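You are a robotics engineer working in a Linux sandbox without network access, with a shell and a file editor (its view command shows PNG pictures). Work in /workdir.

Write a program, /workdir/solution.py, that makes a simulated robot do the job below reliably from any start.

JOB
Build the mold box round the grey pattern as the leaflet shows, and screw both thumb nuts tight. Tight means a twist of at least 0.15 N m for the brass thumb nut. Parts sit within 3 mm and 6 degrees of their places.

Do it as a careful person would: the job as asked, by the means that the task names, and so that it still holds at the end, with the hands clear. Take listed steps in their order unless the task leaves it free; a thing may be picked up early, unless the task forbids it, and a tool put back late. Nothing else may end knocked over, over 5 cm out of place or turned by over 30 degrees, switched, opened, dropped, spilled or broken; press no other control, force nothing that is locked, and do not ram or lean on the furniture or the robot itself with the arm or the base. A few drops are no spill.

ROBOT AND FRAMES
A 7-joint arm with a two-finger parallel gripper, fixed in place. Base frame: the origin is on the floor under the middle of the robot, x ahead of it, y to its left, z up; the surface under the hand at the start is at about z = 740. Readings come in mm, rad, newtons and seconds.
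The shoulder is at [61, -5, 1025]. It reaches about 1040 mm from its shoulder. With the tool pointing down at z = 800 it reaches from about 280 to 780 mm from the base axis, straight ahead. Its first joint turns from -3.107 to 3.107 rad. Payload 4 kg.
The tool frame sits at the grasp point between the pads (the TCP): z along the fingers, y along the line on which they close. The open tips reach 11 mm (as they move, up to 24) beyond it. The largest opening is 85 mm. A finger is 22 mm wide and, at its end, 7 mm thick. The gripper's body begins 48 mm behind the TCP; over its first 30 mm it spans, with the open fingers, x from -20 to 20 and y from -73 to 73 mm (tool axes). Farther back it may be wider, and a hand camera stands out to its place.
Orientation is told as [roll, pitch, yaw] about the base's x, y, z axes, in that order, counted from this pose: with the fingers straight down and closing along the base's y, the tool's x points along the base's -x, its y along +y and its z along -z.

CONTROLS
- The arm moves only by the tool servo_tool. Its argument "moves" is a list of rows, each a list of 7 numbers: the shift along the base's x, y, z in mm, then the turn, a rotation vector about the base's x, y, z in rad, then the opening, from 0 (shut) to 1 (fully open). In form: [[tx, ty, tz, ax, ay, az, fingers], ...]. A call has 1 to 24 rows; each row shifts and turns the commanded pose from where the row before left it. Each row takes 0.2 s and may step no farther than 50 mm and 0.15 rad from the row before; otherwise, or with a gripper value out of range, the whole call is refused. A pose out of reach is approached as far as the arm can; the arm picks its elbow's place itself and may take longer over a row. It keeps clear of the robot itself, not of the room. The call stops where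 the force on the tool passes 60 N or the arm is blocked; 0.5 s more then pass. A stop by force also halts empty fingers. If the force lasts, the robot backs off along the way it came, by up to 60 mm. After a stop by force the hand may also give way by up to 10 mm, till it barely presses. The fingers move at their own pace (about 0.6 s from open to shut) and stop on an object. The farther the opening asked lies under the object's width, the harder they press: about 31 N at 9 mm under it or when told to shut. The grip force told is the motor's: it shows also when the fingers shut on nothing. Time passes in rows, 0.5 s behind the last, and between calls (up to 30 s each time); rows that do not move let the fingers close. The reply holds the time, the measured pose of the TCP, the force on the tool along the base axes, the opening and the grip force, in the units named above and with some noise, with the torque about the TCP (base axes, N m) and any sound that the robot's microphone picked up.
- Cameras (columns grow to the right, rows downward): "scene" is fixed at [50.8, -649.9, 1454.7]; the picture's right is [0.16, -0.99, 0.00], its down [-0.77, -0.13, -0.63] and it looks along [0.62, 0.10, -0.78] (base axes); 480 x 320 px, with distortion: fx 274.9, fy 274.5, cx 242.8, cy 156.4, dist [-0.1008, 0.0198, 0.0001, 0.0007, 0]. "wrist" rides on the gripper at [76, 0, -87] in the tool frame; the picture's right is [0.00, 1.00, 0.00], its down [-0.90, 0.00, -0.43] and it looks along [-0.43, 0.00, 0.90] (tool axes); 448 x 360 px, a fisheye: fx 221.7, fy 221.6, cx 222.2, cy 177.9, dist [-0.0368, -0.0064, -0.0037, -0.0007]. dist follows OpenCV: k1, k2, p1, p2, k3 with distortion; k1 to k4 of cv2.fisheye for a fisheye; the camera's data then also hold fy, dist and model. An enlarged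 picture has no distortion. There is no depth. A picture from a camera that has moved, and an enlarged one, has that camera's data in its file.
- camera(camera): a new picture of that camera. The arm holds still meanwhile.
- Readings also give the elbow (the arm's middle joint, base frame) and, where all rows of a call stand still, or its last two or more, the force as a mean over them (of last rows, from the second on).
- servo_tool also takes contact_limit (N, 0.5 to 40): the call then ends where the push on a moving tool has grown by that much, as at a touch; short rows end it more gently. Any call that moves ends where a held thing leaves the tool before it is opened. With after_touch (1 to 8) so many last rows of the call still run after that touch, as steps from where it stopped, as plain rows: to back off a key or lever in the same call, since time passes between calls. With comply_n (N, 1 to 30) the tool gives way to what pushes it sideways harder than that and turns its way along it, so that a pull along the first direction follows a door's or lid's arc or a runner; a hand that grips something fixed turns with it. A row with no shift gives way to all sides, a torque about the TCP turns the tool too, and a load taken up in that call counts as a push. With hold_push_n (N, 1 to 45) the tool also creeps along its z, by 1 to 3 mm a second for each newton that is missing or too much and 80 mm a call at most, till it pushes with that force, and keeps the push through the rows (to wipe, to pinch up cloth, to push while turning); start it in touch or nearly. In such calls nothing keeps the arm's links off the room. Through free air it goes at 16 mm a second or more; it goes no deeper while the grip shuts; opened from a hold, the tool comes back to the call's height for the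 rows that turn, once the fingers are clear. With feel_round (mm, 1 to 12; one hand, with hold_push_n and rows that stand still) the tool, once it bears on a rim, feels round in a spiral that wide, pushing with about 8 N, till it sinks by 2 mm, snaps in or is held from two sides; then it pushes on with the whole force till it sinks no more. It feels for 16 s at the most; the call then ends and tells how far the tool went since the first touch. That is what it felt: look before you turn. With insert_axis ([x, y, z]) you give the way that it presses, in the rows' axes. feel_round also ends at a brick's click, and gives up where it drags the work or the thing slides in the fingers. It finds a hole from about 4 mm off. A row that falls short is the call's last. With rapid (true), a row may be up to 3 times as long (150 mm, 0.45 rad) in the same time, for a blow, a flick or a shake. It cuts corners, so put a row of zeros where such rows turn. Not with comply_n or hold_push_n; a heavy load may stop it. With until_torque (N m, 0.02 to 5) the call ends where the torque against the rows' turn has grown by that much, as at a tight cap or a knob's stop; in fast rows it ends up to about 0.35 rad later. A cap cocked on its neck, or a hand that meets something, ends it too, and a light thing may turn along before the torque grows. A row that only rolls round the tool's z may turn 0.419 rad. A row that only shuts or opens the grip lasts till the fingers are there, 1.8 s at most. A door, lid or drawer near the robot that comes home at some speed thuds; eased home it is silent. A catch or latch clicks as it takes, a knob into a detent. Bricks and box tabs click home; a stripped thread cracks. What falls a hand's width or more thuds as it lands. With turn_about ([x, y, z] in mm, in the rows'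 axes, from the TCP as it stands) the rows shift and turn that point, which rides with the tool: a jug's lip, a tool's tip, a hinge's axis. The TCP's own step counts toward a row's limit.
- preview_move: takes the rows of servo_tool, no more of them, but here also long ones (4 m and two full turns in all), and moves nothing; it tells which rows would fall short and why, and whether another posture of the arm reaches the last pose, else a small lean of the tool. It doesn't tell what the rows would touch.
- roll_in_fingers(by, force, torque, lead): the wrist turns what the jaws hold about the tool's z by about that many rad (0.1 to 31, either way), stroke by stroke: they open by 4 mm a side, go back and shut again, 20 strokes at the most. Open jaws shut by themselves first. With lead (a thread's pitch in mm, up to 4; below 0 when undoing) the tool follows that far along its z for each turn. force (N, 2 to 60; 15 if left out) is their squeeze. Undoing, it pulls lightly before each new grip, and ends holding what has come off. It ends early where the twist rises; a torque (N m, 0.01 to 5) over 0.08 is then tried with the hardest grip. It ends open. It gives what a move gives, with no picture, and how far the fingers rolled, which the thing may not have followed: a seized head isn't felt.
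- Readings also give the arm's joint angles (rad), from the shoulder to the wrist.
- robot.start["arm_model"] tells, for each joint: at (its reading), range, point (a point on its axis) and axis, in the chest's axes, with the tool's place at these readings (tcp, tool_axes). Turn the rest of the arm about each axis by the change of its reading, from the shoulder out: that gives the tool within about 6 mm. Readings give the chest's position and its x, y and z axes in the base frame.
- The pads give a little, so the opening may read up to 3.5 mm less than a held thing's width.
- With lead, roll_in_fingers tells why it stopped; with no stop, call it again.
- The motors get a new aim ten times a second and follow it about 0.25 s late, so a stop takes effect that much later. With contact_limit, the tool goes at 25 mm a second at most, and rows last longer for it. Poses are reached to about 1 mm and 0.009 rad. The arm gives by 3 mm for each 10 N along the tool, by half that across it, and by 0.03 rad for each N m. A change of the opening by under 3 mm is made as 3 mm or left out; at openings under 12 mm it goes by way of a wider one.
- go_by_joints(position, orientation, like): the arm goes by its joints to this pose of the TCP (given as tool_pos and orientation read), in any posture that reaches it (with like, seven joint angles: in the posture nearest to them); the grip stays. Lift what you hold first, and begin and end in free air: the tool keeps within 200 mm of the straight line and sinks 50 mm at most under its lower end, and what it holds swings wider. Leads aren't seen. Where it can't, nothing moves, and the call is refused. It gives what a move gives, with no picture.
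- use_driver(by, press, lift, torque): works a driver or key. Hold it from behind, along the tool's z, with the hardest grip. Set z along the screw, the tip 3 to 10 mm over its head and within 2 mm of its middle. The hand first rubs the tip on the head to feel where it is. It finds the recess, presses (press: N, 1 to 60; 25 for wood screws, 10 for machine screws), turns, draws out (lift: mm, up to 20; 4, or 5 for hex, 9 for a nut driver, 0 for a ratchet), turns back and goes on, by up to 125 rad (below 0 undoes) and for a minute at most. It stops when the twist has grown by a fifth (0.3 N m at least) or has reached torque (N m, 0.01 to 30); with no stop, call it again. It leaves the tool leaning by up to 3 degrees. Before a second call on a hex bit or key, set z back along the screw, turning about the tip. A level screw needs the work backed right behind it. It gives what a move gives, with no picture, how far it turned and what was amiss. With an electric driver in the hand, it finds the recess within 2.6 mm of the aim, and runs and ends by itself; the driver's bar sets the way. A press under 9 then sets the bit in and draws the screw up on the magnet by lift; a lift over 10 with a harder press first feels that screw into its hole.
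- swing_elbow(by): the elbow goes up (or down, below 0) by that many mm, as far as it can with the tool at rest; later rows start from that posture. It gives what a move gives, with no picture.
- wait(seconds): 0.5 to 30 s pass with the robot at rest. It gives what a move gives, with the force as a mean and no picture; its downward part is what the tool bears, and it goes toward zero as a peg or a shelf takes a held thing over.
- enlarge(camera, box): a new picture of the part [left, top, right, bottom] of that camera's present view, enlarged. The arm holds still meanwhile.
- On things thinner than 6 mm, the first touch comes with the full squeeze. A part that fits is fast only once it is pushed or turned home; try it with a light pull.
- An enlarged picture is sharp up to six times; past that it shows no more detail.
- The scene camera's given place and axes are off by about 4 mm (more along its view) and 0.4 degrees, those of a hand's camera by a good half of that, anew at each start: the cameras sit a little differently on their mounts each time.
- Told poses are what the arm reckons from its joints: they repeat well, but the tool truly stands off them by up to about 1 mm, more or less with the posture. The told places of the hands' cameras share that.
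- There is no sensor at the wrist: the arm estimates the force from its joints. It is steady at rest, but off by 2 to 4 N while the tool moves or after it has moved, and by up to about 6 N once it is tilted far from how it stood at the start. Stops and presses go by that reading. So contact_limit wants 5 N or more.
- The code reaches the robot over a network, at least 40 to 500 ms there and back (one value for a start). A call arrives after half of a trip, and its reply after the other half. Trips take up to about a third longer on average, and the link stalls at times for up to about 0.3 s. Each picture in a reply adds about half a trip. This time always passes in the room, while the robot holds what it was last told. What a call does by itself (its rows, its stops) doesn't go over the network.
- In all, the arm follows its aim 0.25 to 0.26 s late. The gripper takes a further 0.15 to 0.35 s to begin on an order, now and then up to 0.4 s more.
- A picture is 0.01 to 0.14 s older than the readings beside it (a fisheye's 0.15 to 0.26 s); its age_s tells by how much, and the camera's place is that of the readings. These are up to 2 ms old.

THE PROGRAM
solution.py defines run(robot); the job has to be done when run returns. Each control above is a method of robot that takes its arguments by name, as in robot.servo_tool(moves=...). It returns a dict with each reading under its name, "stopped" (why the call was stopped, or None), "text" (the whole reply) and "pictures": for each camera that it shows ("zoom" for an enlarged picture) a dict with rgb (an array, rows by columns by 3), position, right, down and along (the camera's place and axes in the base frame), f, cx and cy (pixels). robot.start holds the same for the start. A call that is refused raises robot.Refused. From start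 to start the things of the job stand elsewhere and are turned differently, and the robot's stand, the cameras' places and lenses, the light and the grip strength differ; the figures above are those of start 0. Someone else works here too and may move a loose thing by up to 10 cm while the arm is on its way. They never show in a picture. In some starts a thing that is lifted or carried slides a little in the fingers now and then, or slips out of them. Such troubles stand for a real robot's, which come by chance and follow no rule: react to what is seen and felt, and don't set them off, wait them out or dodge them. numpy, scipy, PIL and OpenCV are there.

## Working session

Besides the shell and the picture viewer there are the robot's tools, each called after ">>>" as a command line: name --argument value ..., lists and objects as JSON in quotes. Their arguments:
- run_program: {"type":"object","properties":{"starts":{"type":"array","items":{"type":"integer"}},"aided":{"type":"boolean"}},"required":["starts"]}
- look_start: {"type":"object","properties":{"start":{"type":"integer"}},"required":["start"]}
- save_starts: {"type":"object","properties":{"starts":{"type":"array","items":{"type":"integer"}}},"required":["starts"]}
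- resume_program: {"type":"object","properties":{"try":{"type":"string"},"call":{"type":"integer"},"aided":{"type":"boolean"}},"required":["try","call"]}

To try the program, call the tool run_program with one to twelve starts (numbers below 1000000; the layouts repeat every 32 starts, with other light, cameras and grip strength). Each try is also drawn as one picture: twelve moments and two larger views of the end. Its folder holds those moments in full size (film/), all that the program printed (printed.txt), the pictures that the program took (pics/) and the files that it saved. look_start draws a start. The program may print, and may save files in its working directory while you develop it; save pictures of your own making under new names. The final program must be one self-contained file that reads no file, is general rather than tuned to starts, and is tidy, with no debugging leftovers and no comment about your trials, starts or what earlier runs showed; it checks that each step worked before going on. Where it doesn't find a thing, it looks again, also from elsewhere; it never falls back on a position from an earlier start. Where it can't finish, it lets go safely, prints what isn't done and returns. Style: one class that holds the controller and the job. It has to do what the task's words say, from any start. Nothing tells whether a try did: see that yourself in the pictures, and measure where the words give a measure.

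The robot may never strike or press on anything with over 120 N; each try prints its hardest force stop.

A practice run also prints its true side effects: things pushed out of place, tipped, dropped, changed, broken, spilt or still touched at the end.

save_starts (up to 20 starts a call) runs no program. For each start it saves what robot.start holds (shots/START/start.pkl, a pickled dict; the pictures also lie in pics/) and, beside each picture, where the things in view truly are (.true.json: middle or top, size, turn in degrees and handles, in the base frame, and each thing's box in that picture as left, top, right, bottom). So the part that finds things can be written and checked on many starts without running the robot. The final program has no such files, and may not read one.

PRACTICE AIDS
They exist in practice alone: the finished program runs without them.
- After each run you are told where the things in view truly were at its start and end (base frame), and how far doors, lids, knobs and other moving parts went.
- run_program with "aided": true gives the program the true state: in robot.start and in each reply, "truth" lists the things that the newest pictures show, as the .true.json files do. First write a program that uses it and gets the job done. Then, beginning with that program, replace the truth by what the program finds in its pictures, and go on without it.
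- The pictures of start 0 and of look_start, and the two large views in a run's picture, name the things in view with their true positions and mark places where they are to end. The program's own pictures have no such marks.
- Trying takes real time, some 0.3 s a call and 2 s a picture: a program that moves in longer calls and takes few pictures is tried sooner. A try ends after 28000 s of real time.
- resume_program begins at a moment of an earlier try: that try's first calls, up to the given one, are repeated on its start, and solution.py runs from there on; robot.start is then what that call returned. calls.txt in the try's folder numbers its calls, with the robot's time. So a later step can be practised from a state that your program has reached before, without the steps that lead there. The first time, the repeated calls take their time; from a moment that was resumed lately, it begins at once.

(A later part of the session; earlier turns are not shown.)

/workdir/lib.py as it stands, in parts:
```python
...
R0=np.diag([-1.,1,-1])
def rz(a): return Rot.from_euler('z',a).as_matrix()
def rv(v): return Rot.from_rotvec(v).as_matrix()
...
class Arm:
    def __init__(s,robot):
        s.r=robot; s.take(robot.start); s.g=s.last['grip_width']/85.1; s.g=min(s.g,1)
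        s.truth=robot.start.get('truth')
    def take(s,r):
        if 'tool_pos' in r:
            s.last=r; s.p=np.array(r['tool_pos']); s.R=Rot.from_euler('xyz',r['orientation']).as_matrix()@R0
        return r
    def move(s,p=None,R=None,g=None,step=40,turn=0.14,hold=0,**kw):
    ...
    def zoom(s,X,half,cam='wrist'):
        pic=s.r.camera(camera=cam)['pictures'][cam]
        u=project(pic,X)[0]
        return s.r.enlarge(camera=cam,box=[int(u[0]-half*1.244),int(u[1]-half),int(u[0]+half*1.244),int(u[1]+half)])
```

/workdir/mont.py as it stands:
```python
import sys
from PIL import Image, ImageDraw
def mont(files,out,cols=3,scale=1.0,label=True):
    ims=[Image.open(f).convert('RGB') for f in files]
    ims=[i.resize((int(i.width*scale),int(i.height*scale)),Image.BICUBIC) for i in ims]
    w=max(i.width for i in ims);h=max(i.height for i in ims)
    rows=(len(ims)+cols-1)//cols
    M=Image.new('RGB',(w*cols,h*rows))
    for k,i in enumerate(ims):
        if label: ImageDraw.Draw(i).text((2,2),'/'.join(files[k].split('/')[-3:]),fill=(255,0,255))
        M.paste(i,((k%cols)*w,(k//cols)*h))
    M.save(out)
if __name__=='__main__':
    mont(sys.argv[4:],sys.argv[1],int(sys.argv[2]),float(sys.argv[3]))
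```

View /tmp/m.png

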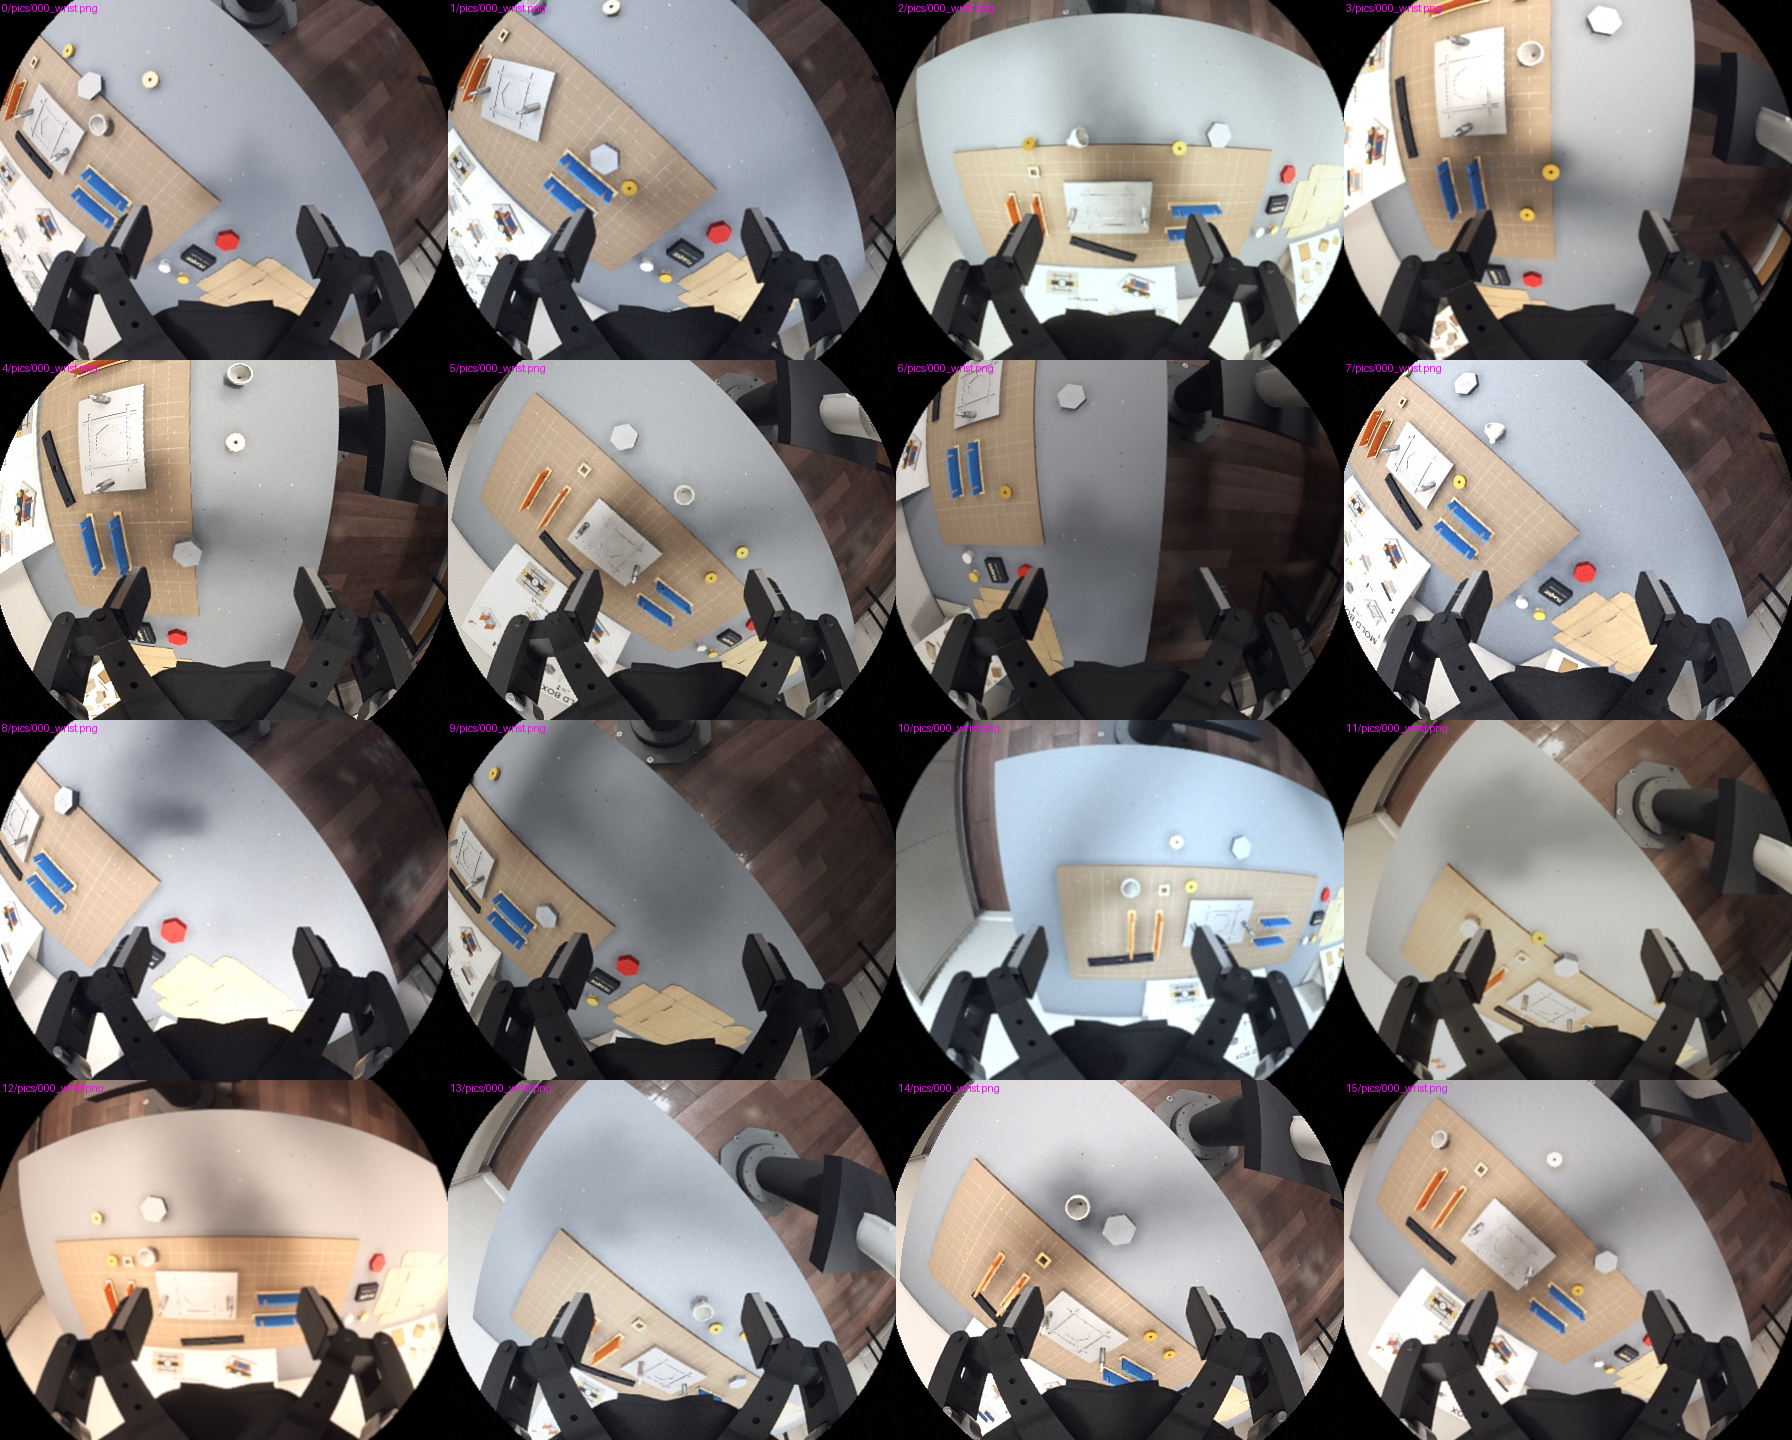

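```bash
cd /workdir; rm /tmp/m.png; python3 mont.py /tmp/m.png 3 1.3 runs/003_start0/pics/*zoom.png runs/003_start0/pics/006_wrist.png
```

```text
(no output)
```

View /tmp/m.png

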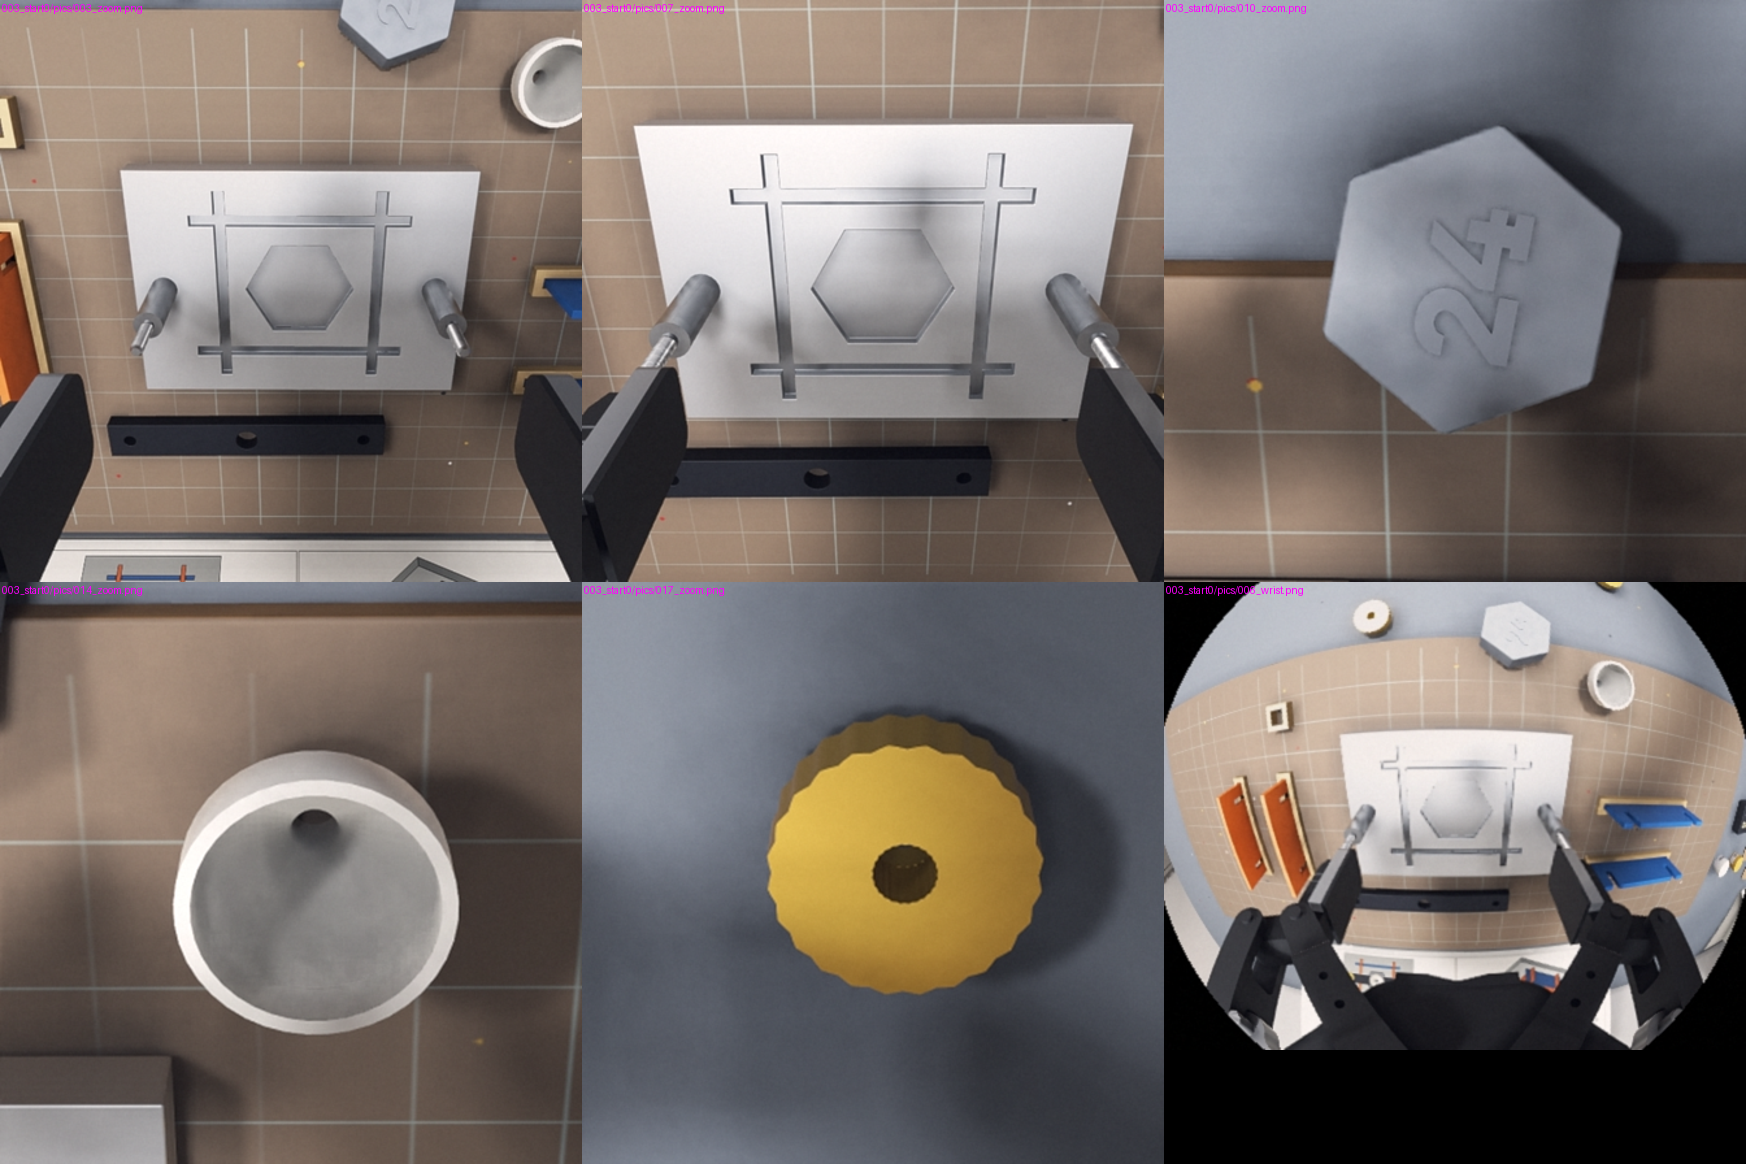

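```bash
cd /workdir; cat > solution.py <<'E'
import sys,os; sys.path.insert(0,'/workdir')
from lib import *
def run(robot):
    a=Arm(robot)
    Rt=rz(np.radians(-45)); O=Rt@np.array([688,-30,0.])
    W=lambda x,y,z: O+Rt@np.array([x,y,z])
    def view(X,dist,yaw,tilt,half,name):
        R=Rt@rz(np.radians(yaw))@rv([0,-np.radians(tilt),0])@R0
        p=np.array(X)-R@np.array([76,0,-87])-R@np.array([-0.43,0,0.903])*dist
        a.move(np.r_[a.p[:2],max(a.p[2],900)]); a.move(np.r_[p[:2],max(p[2],900)],R)
        r=a.move(p,R); r=a.zoom(X,half); print(name,a.p,p.round(1))
    # fine positioning
    a.move(W(0,0,900),Rt@R0)
    print('want',W(0,0,900),a.p,a.last['orientation'])
    for d in [0,0,0.2,0.2,0.2,0.2,0.2,0.5,0.5,0.5,-0.3,-0.3,-0.3,-0.3,-0.3,-1,-1,0,3,-3]:
        a.take(robot.servo_tool(moves=[[d,0,0,0,0,0,1]])); print(d,a.p,a.last['orientation'],a.last['force'],a.last['t'])
    for d in [0.002,0.002,0.002,0.002,-0.002,-0.002,-0.002,-0.002,0.01,-0.01]:
        a.take(robot.servo_tool(moves=[[0,0,0,0,0,d,1]])); print(d,a.p,a.last['orientation'],a.last['force'],a.last['t'])
    view(W(230,40,900),380,0,40,60,'leaflet')
    robot.enlarge(camera='wrist',box=[224,80,324,180]); robot.enlarge(camera='wrist',box=[124,80,224,180]);robot.enlarge(camera='wrist',box=[174,160,274,260])
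    view(W(0,190,771),260,0,35,50,'blue')
    view(W(25,-155,771),260,-80,30,50,'orange')
    view(W(0,0,790),300,0,45,65,'base')
    view([468,-354,767],240,-20,40,25,'cone')
    view([403,-260,747],240,60,40,20,'nut')
    a.move([400,-400,950],Rt@R0)
    a.zoom(a.p+[0,0,60],60,'scene')
E
```

```text
(no output)
```

>>> run_program --starts '[0]'

```text
start 0: the program ran to its end; ended at 81 s after 67 calls; force stops 0; side effects: none; picture: runs/004_start0/film.png
truly, at the start (base frame, mm): grooved mold base middle [465.0, -508.0, 789.0], turned -135.0 degrees; grey hexagon pattern middle [397.0, -379.0, 757.0], turned 124.0 degrees; blue mold wall middle [600.0, -373.0, 771.0], turned -135.0 degrees; orange mold wall middle [373.0, -635.0, 771.0], turned -45.0 degrees; blue mold wall middle [646.0, -419.0, 771.0], turned -135.0 degrees; orange mold wall middle [330.0, -679.0, 771.0], turned -45.0 degrees; black clamp bar middle [518.0, -605.0, 754.0], turned -135.0 degrees; white pouring cone middle [468.0, -354.0, 767.0], turned -112.0 degrees; brass thumb nut middle [403.0, -260.0, 747.0], turned -98.0 degrees; brass thumb nut middle [309.0, -441.0, 747.0], turned 58.0 degrees; small red hexagon middle [738.0, -129.0, 748.0], turned -135.0 degrees; black packet middle [797.0, -197.0, 749.0], turned -132.0 degrees
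truly, at the end (base frame, mm): grooved mold base middle [465.0, -508.0, 789.0], turned -135.0 degrees; grey hexagon pattern middle [397.0, -379.0, 757.0], turned 124.0 degrees; blue mold wall middle [600.0, -373.0, 771.0], turned -135.0 degrees; orange mold wall middle [373.0, -635.0, 771.0], turned -45.0 degrees; blue mold wall middle [646.0, -419.0, 771.0], turned -135.0 degrees; orange mold wall middle [330.0, -679.0, 771.0], turned -45.0 degrees; black clamp bar middle [518.0, -605.0, 754.0], turned -135.0 degrees; white pouring cone middle [468.0, -354.0, 767.0], turned -112.0 degrees; brass thumb nut middle [403.0, -260.0, 747.0], turned -98.0 degrees; brass thumb nut middle [309.0, -441.0, 747.0], turned 58.0 degrees; brown project board middle [486.0, -529.0, 750.0], turned -135.0 degrees; leaflet middle [679.0, -721.0, 873.0], turned -135.0 degrees
truly, parts that move: brown kit box inner wall turns from 90 (shut) to 0 (open) degrees: -0 at the start, -0 to -0 on the way, -0 at the end
 465.27626202 -507.70266889  900.        ] [ 466.7 -507.9  900.6] [0.002, 0.0, -0.782]
0 [ 465.4 -508.   899.4] [0.002, 0.002, -0.782] [1.4, 0.3, 0.6] 5.3
0 [ 465.4 -508.   899.6] [0.002, 0.0, -0.782] [1.2, 0.3, 0.6] 6.4
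0.2 [ 465.4 -508.   899.5] [0.002, 0.0, -0.782] [1.3, 0.2, 0.6] 7.6
0.2 [ 465.4 -508.   899.5] [0.002, 0.0, -0.782] [1.2, 0.2, 0.5] 8.6
0.2 [ 466.4 -507.6  899.6] [0.002, 0.0, -0.782] [-0.6, -1.3, -0.1] 9.7
0.2 [ 466.3 -507.7  899.6] [0.002, 0.0, -0.782] [-0.6, -1.1, 0.0] 10.8
0.2 [ 466.3 -507.7  899.6] [0.002, 0.0, -0.782] [-0.5, -1.1, 0.0] 11.8
0.5 [ 466.3 -507.7  899.6] [0.002, 0.0, -0.782] [-0.4, -1.2, 0.1] 12.9
0.5 [ 467.3 -507.7  899.3] [0.002, 0.0, -0.782] [0.6, -0.5, 0.1] 14.0
0.5 [ 467.3 -507.7  899.5] [0.002, 0.0, -0.782] [0.5, -0.6, 0.4] 15.0
-0.3 [ 467.3 -507.7  899.4] [0.002, 0.0, -0.782] [0.4, -0.6, 0.1] 16.1
-0.3 [ 467.3 -507.7  899.4] [0.002, 0.0, -0.782] [0.5, -0.5, 0.3] 17.2
-0.3 [ 467.3 -507.7  899.4] [0.002, 0.0, -0.782] [0.5, -0.7, 0.1] 18.2
-0.3 [ 467.3 -507.7  899.4] [0.002, 0.0, -0.782] [0.5, -0.5, 0.2] 19.4
-0.3 [ 466.3 -507.7  899.5] [0.002, 0.0, -0.782] [1.2, -0.3, 0.7] 20.5
-1 [ 465.3 -507.9  899.6] [0.002, 0.0, -0.782] [0.3, 0.8, 0.6] 21.6
-1 [ 464.4 -508.3  899.9] [0.002, 0.0, -0.782] [1.1, 0.4, 0.3] 22.7
0 [ 464.5 -508.3  899.8] [0.002, 0.0, -0.782] [1.0, 0.2, 0.4] 23.7
3 [ 467.5 -507.7  899.9] [0.002, 0.0, -0.782] [-1.4, -0.7, -0.4] 24.8
-3 [ 464.4 -508.   899.4] [0.002, 0.0, -0.782] [2.0, 1.6, 0.0] 25.9
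0.002 [ 464.4 -508.   899.2] [0.002, 0.0, -0.782] [2.0, 1.6, 0.2] 27.0
0.002 [ 464.4 -508.   899.3] [0.002, 0.0, -0.782] [2.0, 1.6, 0.3] 28.1
0.002 [ 464.4 -508.   899.3] [0.002, 0.0, -0.782] [2.0, 1.6, 0.2] 29.1
0.002 [ 464.4 -508.   899.3] [0.002, 0.0, -0.782] [1.9, 1.7, 0.0] 30.2
-0.002 [ 464.4 -508.   899.3] [0.002, 0.0, -0.782] [2.0, 1.6, 0.2] 31.3
-0.002 [ 464.4 -508.   899.3] [0.002, 0.0, -0.782] [2.0, 1.6, 0.1] 32.4
-0.002 [ 464.4 -508.   899.3] [0.002, 0.0, -0.782] [1.8, 1.6, 0.0] 33.5
-0.002 [ 464.4 -508.   899.3] [0.002, 0.0, -0.782] [1.9, 1.6, 0.1] 34.6
0.01 [ 464.5 -507.9  899.1] [0.002, 0.0, -0.772] [0.6, 1.2, 0.0] 35.6
-0.01 [ 464.5 -508.   899.5] [0.001, 0.0, -0.782] [1.4, 0.1, 0.5] 36.8
leaflet [ 492.  -479.3 1039.9] [ 492.4 -478.3 1040. ]
blue [ 518.3 -293.6  871.3] [ 519.  -292.7  871.5]
orange [ 472.3 -430.6  900.2] [ 433.5 -549.1  881.1]
base [ 347.2 -389.   882.3] [ 346.8 -389.3  882.6]
cone [ 423.6 -259.5  848.9] [ 424.  -259.5  848.9]
nut [ 302.7 -287.   828.7] [ 302.3 -287.   828.9]
```

```bash
cd /workdir; rm /tmp/m.png; ls runs/004_start0/pics/*zoom.png; python3 mont.py /tmp/m.png 4 1.1 runs/004_start0/pics/*zoom.png; grep -i stop runs/004_start0/printed.txt
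```

```text
runs/004_start0/pics/043_zoom.png
runs/004_start0/pics/044_zoom.png
runs/004_start0/pics/045_zoom.png
runs/004_start0/pics/046_zoom.png
runs/004_start0/pics/053_zoom.png
runs/004_start0/pics/059_zoom.png
runs/004_start0/pics/065_zoom.png
runs/004_start0/pics/071_zoom.png
runs/004_start0/pics/077_zoom.png
runs/004_start0/pics/081_zoom.png
```

View /tmp/m.png

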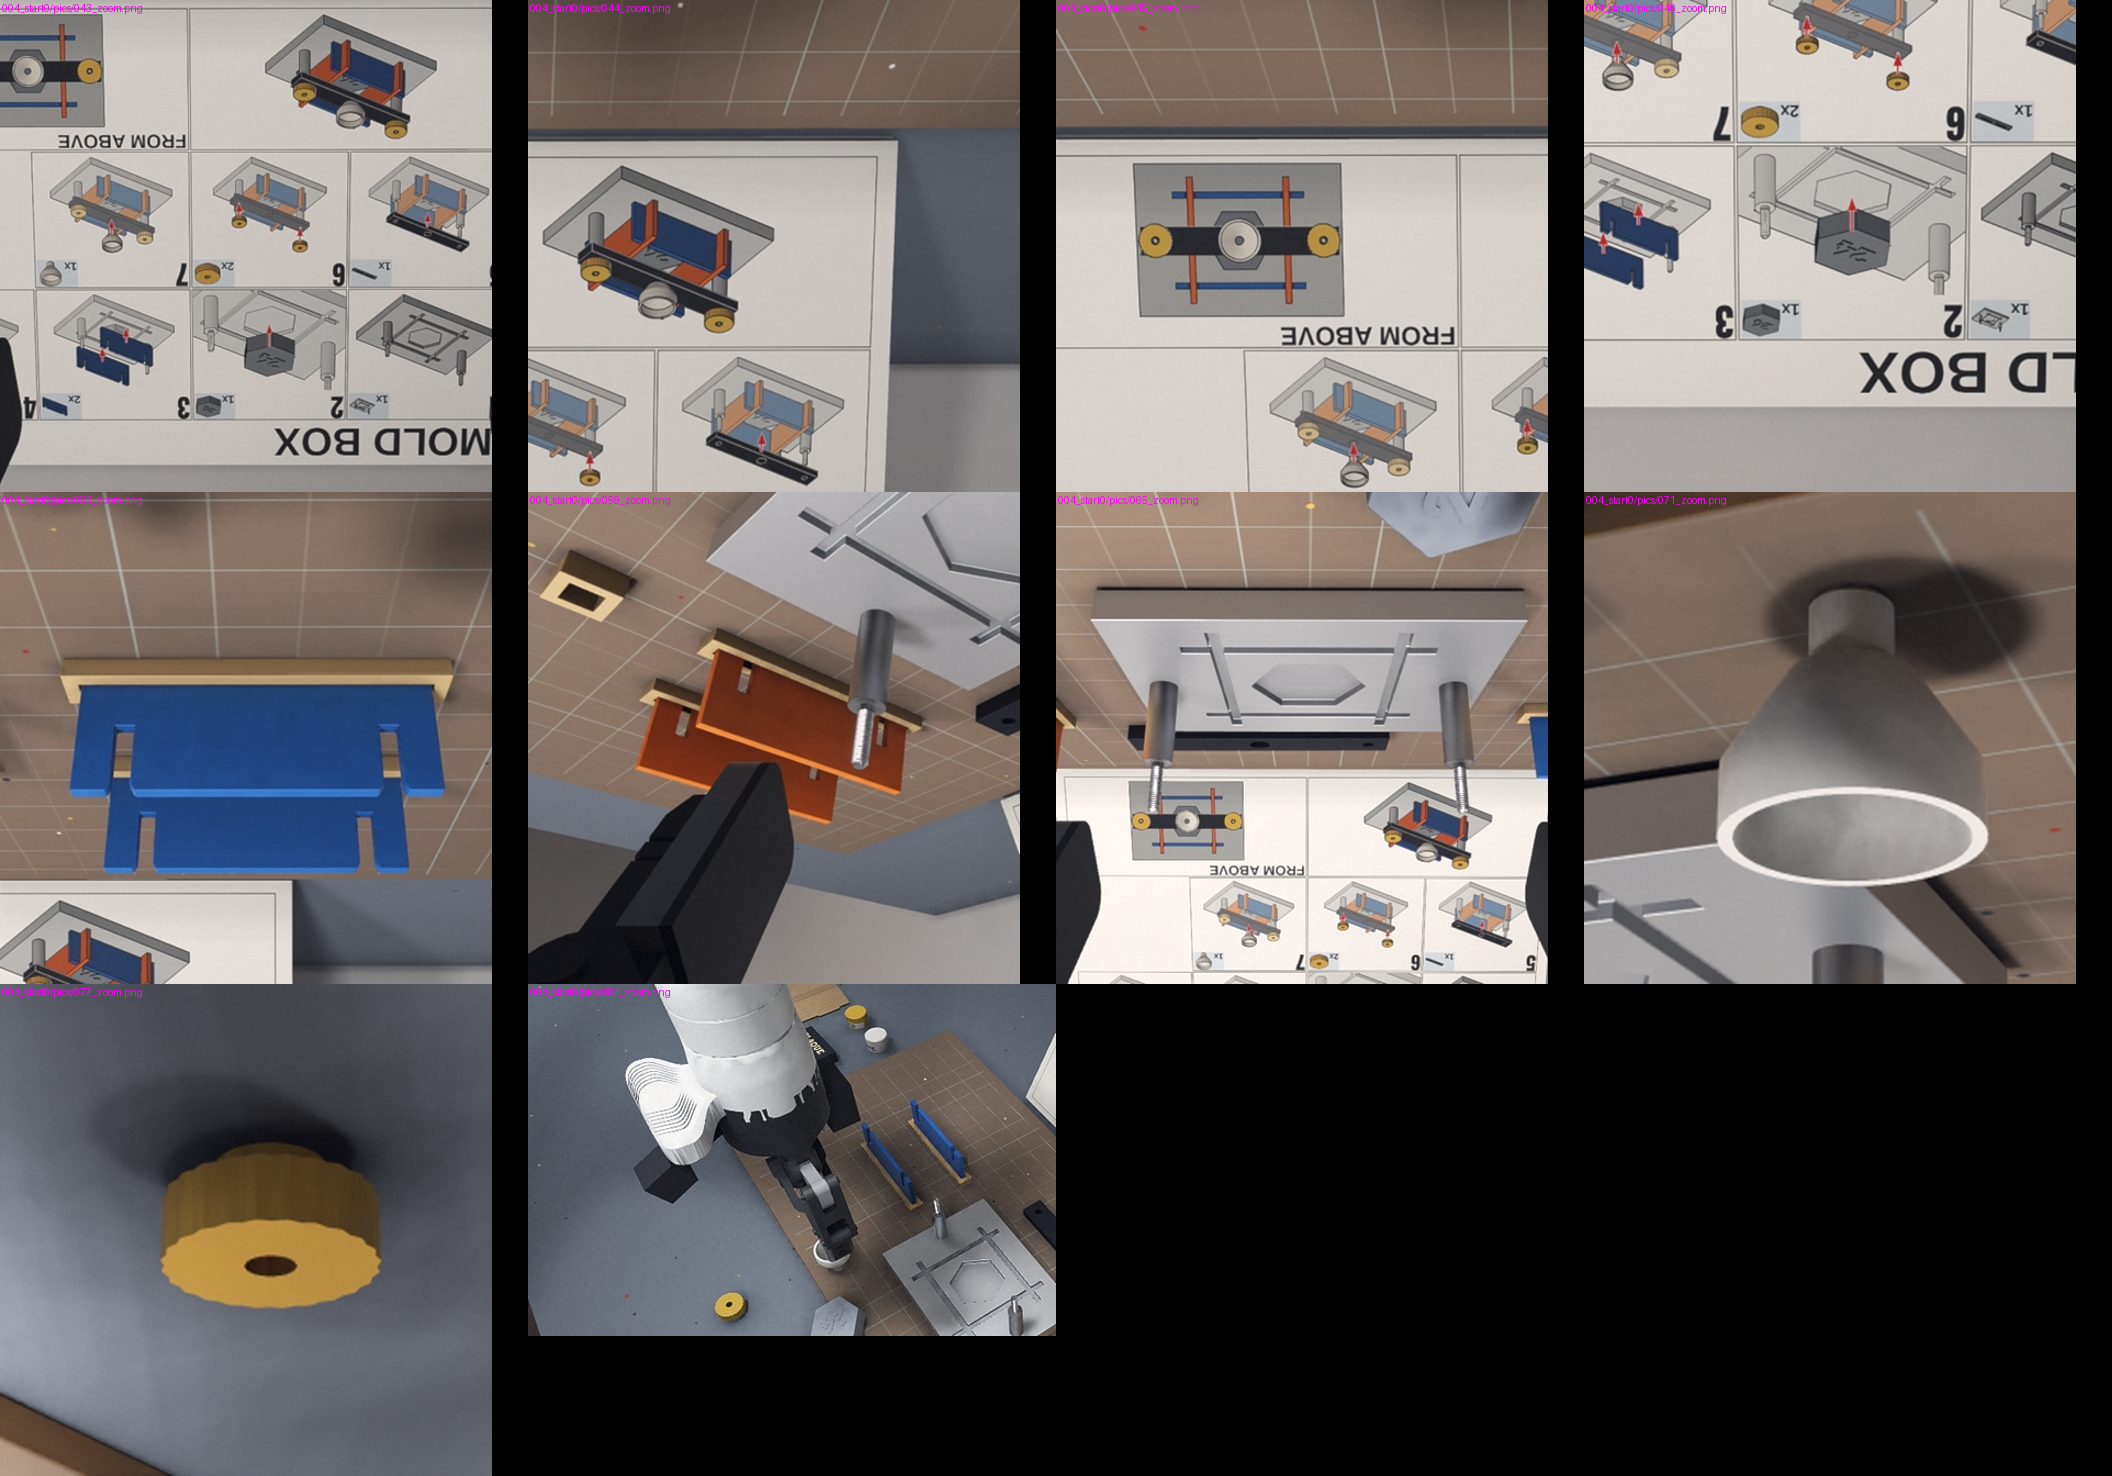

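```bash
cd /workdir; cat > solution.py <<'E'
import sys,os; sys.path.insert(0,'/workdir')
from lib import *
np.set_printoptions(precision=2,suppress=True,linewidth=200)
def run(robot):
    a=Arm(robot)
    S=dict(p=a.p.copy(),R=a.R.copy(),g=1.)
    def rep(tag,r):
        a.take(r)
        print(tag,'t',r['t'],'ep',a.p-S['p'],'eR',1000*Rot.from_matrix(a.R@S['R'].T).as_rotvec(),'F',r['force'],'w',r['grip_width'],r['grip_force'],r['stopped'] or '')
    def go(p,R,step=40,turn=.14,hold=0,tag='',**kw):
        p=np.array(p,float);d=p-S['p']; w=Rot.from_matrix(R@S['R'].T).as_rotvec()
        n=max(1,int(np.ceil(max(np.linalg.norm(d)/step,np.linalg.norm(w)/turn))))
        rows=[[*(d/n),*(w/n),S['g']]]*n+[[0,0,0,0,0,0,S['g']]]*hold
        r=robot.servo_tool(moves=[[float(x) for x in q] for q in rows],**kw); S['p']=p;S['R']=R
        rep(tag,r); return r
    def cam():
        p=robot.camera(camera='wrist')['pictures']['wrist']
        C=np.array([p['right'],p['down'],p['along']]).T
        print('   cam in tool',a.R.T@(p['position']-a.p), (a.R.T@C)[:,2]*100,(a.R.T@C)[:,0]*100)
    cam()
    rng=np.random.default_rng(0)
    for yaw in (0.5,1.0,2.3,2.3,2.4,2.4):
        go(np.array([430,-200,900])+rng.normal(size=3)*30,rz(yaw)@R0,tag='go')
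        rep(' wait',robot.wait(seconds=0.5)); rep(' wait',robot.wait(seconds=0.5)); cam(); print(a.last['joint angles'])
    for k in range(6):
        go(S['p']+[rng.normal()*.5,rng.normal()*.5,3*(-1)**k],rz(rng.normal()*.004)@S['R'],tag='small',hold=1)
    for k in range(4):
        R=S['R'];p=S['p']
        go(p,rv(rng.normal(size=3)*.02)@R,tag=' detour'); go(p,R,tag='back',hold=1)
    R=rz(1.0)@R0
    go([480,-200,800],R)
    for g in (1,.8,.6,.45,.3,.15,0):
        S['g']=g; go(S['p'],R,hold=4,tag='grip %.2f'%g)
        go([480,-200,770],R)
        r=go([480,-200,745],R,step=2,contact_limit=5,tag='touch'); print('   z',a.p[2],r['text'][:200].replace('\n','|') if g==1 else '')
        S['p']=a.p.copy(); rep(' wait',robot.wait(seconds=0.5))
        go([480,-200,790],R,hold=1,tag='up')
        S['p']=a.p.copy()
E
```

```text
(no output)
```

>>> run_program --starts '[0]' --aided true

```text
start 0: the program ran to its end; ended at 108 s after 75 calls; force stops 0; side effects: none; picture: runs/005_start0/film.png
truly, at the start (base frame, mm): grooved mold base middle [465.0, -508.0, 789.0], turned -135.0 degrees; grey hexagon pattern middle [397.0, -379.0, 757.0], turned 124.0 degrees; blue mold wall middle [600.0, -373.0, 771.0], turned -135.0 degrees; orange mold wall middle [373.0, -635.0, 771.0], turned -45.0 degrees; blue mold wall middle [646.0, -419.0, 771.0], turned -135.0 degrees; orange mold wall middle [330.0, -679.0, 771.0], turned -45.0 degrees; black clamp bar middle [518.0, -605.0, 754.0], turned -135.0 degrees; white pouring cone middle [468.0, -354.0, 767.0], turned -112.0 degrees; brass thumb nut middle [403.0, -260.0, 747.0], turned -98.0 degrees; brass thumb nut middle [309.0, -441.0, 747.0], turned 58.0 degrees; small red hexagon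 middle [738.0, -129.0, 748.0], turned -135.0 degrees; black packet middle [797.0, -197.0, 749.0], turned -132.0 degrees
truly, at the end (base frame, mm): grooved mold base middle [465.0, -508.0, 789.0], turned -135.0 degrees; grey hexagon pattern middle [397.0, -379.0, 757.0], turned 124.0 degrees; blue mold wall middle [600.0, -373.0, 771.0], turned -135.0 degrees; orange mold wall middle [373.0, -635.0, 771.0], turned -45.0 degrees; blue mold wall middle [646.0, -419.0, 771.0], turned -135.0 degrees; orange mold wall middle [330.0, -679.0, 771.0], turned -45.0 degrees; black clamp bar middle [518.0, -605.0, 754.0], turned -135.0 degrees; white pouring cone middle [468.0, -354.0, 767.0], turned -112.0 degrees; brass thumb nut middle [403.0, -260.0, 747.0], turned -98.0 degrees; brass thumb nut middle [309.0, -441.0, 747.0], turned 58.0 degrees; small red hexagon middle [738.0, -129.0, 748.0], turned -135.0 degrees; black packet middle [797.0, -197.0, 749.0], turned -132.0 degrees; brown project board middle [486.0, -529.0, 750.0], turned -135.0 degrees; white tub middle [830.0, -284.0, 751.0], turned -135.0 degrees; gold tub middle [873.0, -242.0, 751.0], turned -135.0 degrees; brown kit box left front ear middle [836.0, -21.0, 741.0], turned to -0.0 degrees (shut 90.0, open 0.0)
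truly, parts that move: brown kit box left front ear turns from 90 (shut) to 0 (open) degrees: -0 at the start, -0 to -0 on the way, -0 at the end
 t 74.3 ep [0.1 0.  0. ] eR [-0.47 -4.45  3.  ] F [0.6, 0.2, 2.8] w 51.3 0.1 
up t 75.8 ep [ 0.7 -0.6  0.2] eR [ 0.37 -4.99  2.99] F [0.5, 0.5, -0.5] w 51.3 0.1 
grip 0.45 t 78.0 ep [-0.1  0.1 -0.3] eR [-0.47 -4.45  3.  ] F [0.5, 0.6, -0.5] w 38.4 0.1 
 t 79.3 ep [-0.2  0.5 -0.4] eR [ 0.07 -3.6   2.  ] F [0.2, 0.4, 1.9] w 38.0 0.0 
touch t 81.3 ep [-0.8  0.7 17.8] eR [ 0.61 -2.76  4.  ] F [0.6, 0.3, 3.4] w 38.0 0.1 stopped in row 5: the force on the tool changed by as much as was asked; the commanded pose now lies on the row's line, as far along as the tool got
   z 762.8 
 wait t 82.8 ep [0. 0. 0.] eR [ 0.07 -3.6   4.  ] F [0.5, 0.3, 3.2] w 38.0 0.1 
up t 84.1 ep [ 0.3 -0.4 -0.2] eR [ 1.75 -4.68  3.99] F [0.9, 0.5, -1.1] w 38.0 0.1 
grip 0.30 t 86.3 ep [0.  0.  0.1] eR [ 0.07 -3.6   4.  ] F [1.2, 0.7, -0.9] w 25.3 0.1 
 t 87.4 ep [-0.3  0.  -0.7] eR [ 1.14 -1.92  2.  ] F [-1.4, 0.4, 1.0] w 25.3 0.0 
touch t 89.2 ep [-0.2  0.6 18.8] eR [ 0.61 -2.76  4.  ] F [-0.2, 0.0, 1.4] w 25.3 0.1 stopped in row 5: the force on the tool changed by as much as was asked; the commanded pose now lies on the row's line, as far along as the tool got
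   z 763.8 
 wait t 90.6 ep [0. 0. 0.] eR [-0.47 -4.45  4.  ] F [-0.2, 0.3, 1.0] w 25.3 0.0 
up t 91.9 ep [ 0.  -0.2  0.2] eR [ 0.37 -4.99  3.99] F [1.4, 1.0, -1.7] w 25.3 0.1 
grip 0.15 t 93.9 ep [ 0.   0.  -0.2] eR [-0.47 -4.45  4.  ] F [1.6, 1.1, -1.7] w 13.1 0.0 
 t 95.0 ep [-0.1 -0.8 -0.5] eR [ 0.61 -2.76  4.  ] F [0.3, 0.7, 1.3] w 13.1 0.0 
touch t 96.8 ep [ 0.4 -0.1 19.3] eR [-0.47 -4.45  4.  ] F [0.8, 1.1, 3.0] w 13.1 0.0 stopped in row 5: the force on the tool changed by as much as was asked; the commanded pose now lies on the row's line, as far along as the tool got
   z 764.3 
 wait t 98.2 ep [ 0.  -0.1  0. ] eR [-0.47 -4.45  4.  ] F [0.7, 1.0, 2.4] w 13.1 0.2 
up t 99.4 ep [-0.2  0.1 -0.2] eR [-2.76 -0.61  2.  ] F [-0.1, 0.8, 1.3] w 13.1 0.1 
grip 0.00 t 101.6 ep [ 0.2 -0.8  0.1] eR [-1.68  1.08  2.  ] F [0.7, 1.7, 0.3] w 0.0 23.6 
 t 102.7 ep [-0.1 -1.  -0.2] eR [-1.68  1.08  2.  ] F [0.1, 0.5, 3.0] w 0.0 23.1 
touch t 104.8 ep [ 0.1 -0.3 18.7] eR [-1.68  1.08  2.  ] F [1.5, 0.6, 1.2] w 0.0 23.3 stopped in row 6: the force on the tool changed by as much as was asked; the commanded pose now lies on the row's line, as far along as the tool got
   z 763.7 
 wait t 106.3 ep [0. 0. 0.] eR [-1.68  1.08  2.  ] F [1.5, 0.7, 0.7] w 0.0 22.9 
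up t 107.5 ep [ 0.1 -0.3  0.2] eR [-2.76 -0.61  2.  ] F [1.8, 0.3, -1.6] w 0.0 23.4
```

```bash
cd /workdir; head -60 runs/005_start0/printed.txt
```

```text
   cam in tool [ 75.3   0.3 -87.6] [-42.95  -0.02  90.31] [ -0.01 100.     0.01]
go t 2.2 ep [ 0.23 -0.24 -0.11] eR [ 2.63  1.44 -0.  ] F [-0.4, 0.1, 0.8] w 85.1 0.1 
 wait t 3.6 ep [ 0.23 -0.14 -0.31] eR [ 1.76  0.96 -1.  ] F [-0.5, 0.2, 0.6] w 85.1 0.0 
 wait t 4.9 ep [ 0.23 -0.14 -0.31] eR [ 1.76  0.96 -1.  ] F [-0.5, 0.2, 0.7] w 85.1 0.0 
   cam in tool [ 75.18   0.15 -88.  ] [-42.91   0.07  90.33] [ 0.04 99.99 -0.05]
[-0.031, 0.466, 0.674, 1.789, -0.339, 1.007, -1.806]
go t 7.1 ep [-0.05  0.07 -0.05] eR [ 5.06 -3.23  6.  ] F [0.4, 2.3, -0.4] w 85.1 0.1 
 wait t 8.5 ep [-0.25  0.17  0.05] eR [ 4.21 -2.7   2.  ] F [0.2, 1.9, -0.7] w 85.1 0.0 
 wait t 9.8 ep [-0.25  0.17  0.05] eR [ 4.21 -2.7   2.  ] F [0.3, 1.9, -0.8] w 85.1 0.1 
   cam in tool [ 75.07   0.04 -87.78] [-43.01  -0.04  90.28] [ -0.05 100.     0.02]
[-0.154, 0.464, 0.536, 1.785, -0.288, 0.97, -1.332]
go t 13.3 ep [ 0.28 -0.91 -0.19] eR [-3.34  3.72  5.  ] F [-1.6, 0.4, 0.6] w 85.1 0.0 
 wait t 14.6 ep [ 0.08 -0.71  0.01] eR [-2.    2.24  2.  ] F [-1.5, 0.4, 0.7] w 85.1 0.1 
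 wait t 16.0 ep [ 0.08 -0.71  0.01] eR [-0.51  3.57  2.  ] F [-1.6, 0.3, 0.6] w 85.1 0.1 
   cam in tool [ 75.39  -0.86 -87.85] [-42.95   0.1   90.31] [  0.01 100.    -0.1 ]
[-0.274, 0.51, 0.182, 1.772, -0.112, 0.873, -0.335]
go t 17.9 ep [-0.24 -0.3   0.46] eR [-1.49 -1.33  2.  ] F [0.0, 0.9, -0.8] w 85.1 0.0 
 wait t 19.3 ep [ 0.16 -0.2  -0.04] eR [-1.18  4.31  2.  ] F [0.1, 0.9, -0.5] w 85.1 0.0 
 wait t 20.8 ep [ 0.16 -0.2   0.06] eR [-1.18  4.31  2.  ] F [0.0, 1.0, -0.5] w 85.1 0.1 
   cam in tool [ 75.76  -0.58 -87.95] [-42.97   0.02  90.3 ] [  0.03 100.    -0.  ]
[-0.429, 0.387, 0.206, 1.894, -0.096, 0.873, -0.157]
go t 22.5 ep [-0.85 -0.54 -0.12] eR [ 0.86 -3.5   0.  ] F [0.8, 0.6, 0.7] w 85.1 0.0 
 wait t 23.9 ep [-0.55 -0.54  0.08] eR [ 0.12 -2.83 -2.  ] F [1.3, -0.3, 0.9] w 85.1 0.0 
 wait t 25.3 ep [-0.55 -0.54  0.08] eR [ 0.12 -2.83 -2.  ] F [1.3, -0.3, 0.7] w 85.1 0.0 
   cam in tool [ 75.99  -0.47 -87.55] [-43.16   0.02  90.2 ] [  0.05 100.     0.  ]
[-0.478, 0.394, 0.171, 2.054, -0.106, 0.7, -0.024]
go t 27.3 ep [ 0.07 -0.47 -0.71] eR [ 1.47 -1.35  0.  ] F [-0.6, 1.8, -1.6] w 85.1 0.1 
 wait t 28.6 ep [ 0.07 -0.47  0.19] eR [ 0.12 -2.83 -2.  ] F [-1.2, 1.7, -1.3] w 85.1 0.2 
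 wait t 30.0 ep [ 0.07 -0.47  0.19] eR [ 0.12 -2.83 -2.  ] F [-1.3, 1.7, -1.3] w 85.1 0.1 
   cam in tool [ 75.69  -0.2  -87.55] [-43.13   0.01  90.21] [  0.05 100.     0.01]
[-0.433, 0.424, 0.176, 1.873, -0.099, 0.85, -0.084]
small t 31.8 ep [ 0.16 -0.69  0.19] eR [ 0.12 -2.83 -1.48] F [-1.2, 0.6, -3.2] w 85.1 0.1 
small t 33.0 ep [-0.52 -0.36 -0.21] eR [ 0.12 -2.83 -2.89] F [-0.3, 1.6, -0.5] w 85.1 0.0 
small t 34.3 ep [-0.47 -0.31  0.09] eR [ 0.12 -2.83  0.08] F [0.1, 0.6, -0.9] w 85.1 0.1 
small t 35.5 ep [ 0.09  0.02 -0.21] eR [ 0.12 -2.83 -0.8 ] F [-0.2, 1.3, 1.7] w 85.1 0.1 
small t 36.8 ep [-0.41 -0.97 -0.01] eR [ 0.12 -2.83 -0.16] F [0.0, 0.6, 0.4] w 85.1 0.0 
small t 38.1 ep [ 0.22 -0.58 -0.31] eR [ 0.12 -2.83 -1.58] F [-0.5, 0.6, 0.7] w 85.1 0.1 
 detour t 39.1 ep [ 0.02 -0.08 -0.21] eR [-0.15 -1.63 -1.29] F [-0.6, 1.0, 0.4] w 85.1 0.0 
back t 40.4 ep [ 0.12 -0.28 -0.11] eR [ 1.59 -4.18 -1.58] F [0.6, 1.5, 0.8] w 85.1 0.1 
 detour t 41.4 ep [-0.08 -0.48  0.09] eR [-1.47 -0.09  1.11] F [0.7, 0.1, -1.2] w 85.1 0.1 
back t 42.7 ep [ 0.12 -0.18  0.19] eR [-0.12  2.83 -1.58] F [0.1, 1.0, -0.6] w 85.1 0.0 
 detour t 43.7 ep [-0.08 -0.38 -0.01] eR [-1.4 -1.   2. ] F [-0.1, 0.6, 0.3] w 85.1 0.2 
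back t 45.0 ep [-0.08  0.12  0.19] eR [-0.12  2.83 -1.58] F [0.4, -0.3, 0.4] w 85.1 0.1 
 detour t 46.0 ep [ 0.12 -1.08 -0.21] eR [ 3.11 -0.96  1.37] F [0.7, -0.2, -0.2] w 85.1 0.0 
back t 47.3 ep [-0.28 -0.68 -0.21] eR [ 1.48 -1.35  2.42] F [-0.8, 0.3, 1.0] w 85.1 0.1 
 t 50.2 ep [ 0.  -1.1 -0.5] eR [-0.24 -2.22 -2.  ] F [0.2, 1.1, 0.7] w 85.1 0.1 
grip 1.00 t 52.1 ep [-0.1 -1.2 -0.5] eR [ 0.07 -3.6   2.  ] F [0.0, 1.2, 0.4] w 85.1 0.1 
 t 53.1 ep [-0.6 -1.  -0.4] eR [ 0.61 -2.76  2.  ] F [0.8, 1.2, 0.2] w 85.1 0.0 
touch t 56.3 ep [-0.6 -1.   6. ] eR [ 0.61 -2.76  4.  ] F [0.7, -0.6, 3.1] w 85.1 0.2 stopped in row 12: the force on the tool changed by as much as was asked; the commanded pose now lies on the row's line, as far along as the tool got
   z 751.0 t: 56.3|tool_pos: [479.4, -201.0, 751.0]|orientation: [-0.002, -0.002, 1.004]|force: [0.7, -0.6, 3.1]|ft_torque: [0.01, 0.06, 0.3]|grip_width: 85.1|grip_force: 0.2|joint angles: [-0.169, 0.808, 0.433,
 wait t 57.6 ep [0.  0.1 0. ] eR [ 0.61 -2.76  4.  ] F [0.4, -0.6, 2.7] w 85.1 0.6 
up t 58.9 ep [ 0.2  0.5 -0.3] eR [-0.47 -4.45  4.  ] F [0.3, 0.4, -0.1] w 85.1 0.1 
grip 0.80 t 61.1 ep [-0.1 -0.3  0. ] eR [-0.47 -4.45  4.  ] F [0.5, 0.5, -0.2] w 68.3 0.0 
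 t 62.2 ep [ 0.2 -0.4  0. ] eR [ 0.61 -2.76  4.  ] F [1.6, -0.3, 1.3] w 68.3 0.1 
touch t 64.8 ep [-0.1 -0.2 11.7] eR [ 0.61 -2.76  4.  ] F [-0.2, 1.4, 3.1] w 68.3 0.8 stopped in row 9: the force on the tool changed by as much as was asked; the commanded pose now lies on the row's line, as far along as the tool got
   z 756.7 
 wait t 66.1 ep [0.  0.  0.1] eR [ 0.61 -2.76  2.  ] F [-0.4, 1.5, 2.7] w 68.3 0.7 
up t 67.5 ep [ 0.5 -0.4  0.2] eR [ 1.21 -5.53  2.99] F [-0.3, 0.9, -0.4] w 68.1 0.2 
grip 0.60 t 69.8 ep [ 0.   0.  -0.2] eR [-0.47 -4.45  3.  ] F [-0.2, 0.9, -0.5] w 51.3 0.0 
 t 70.8 ep [-1.   0.  -0.1] eR [ 0.61 -2.76  2.  ] F [-2.6, 0.0, 1.4] w 51.3 0.0 
```

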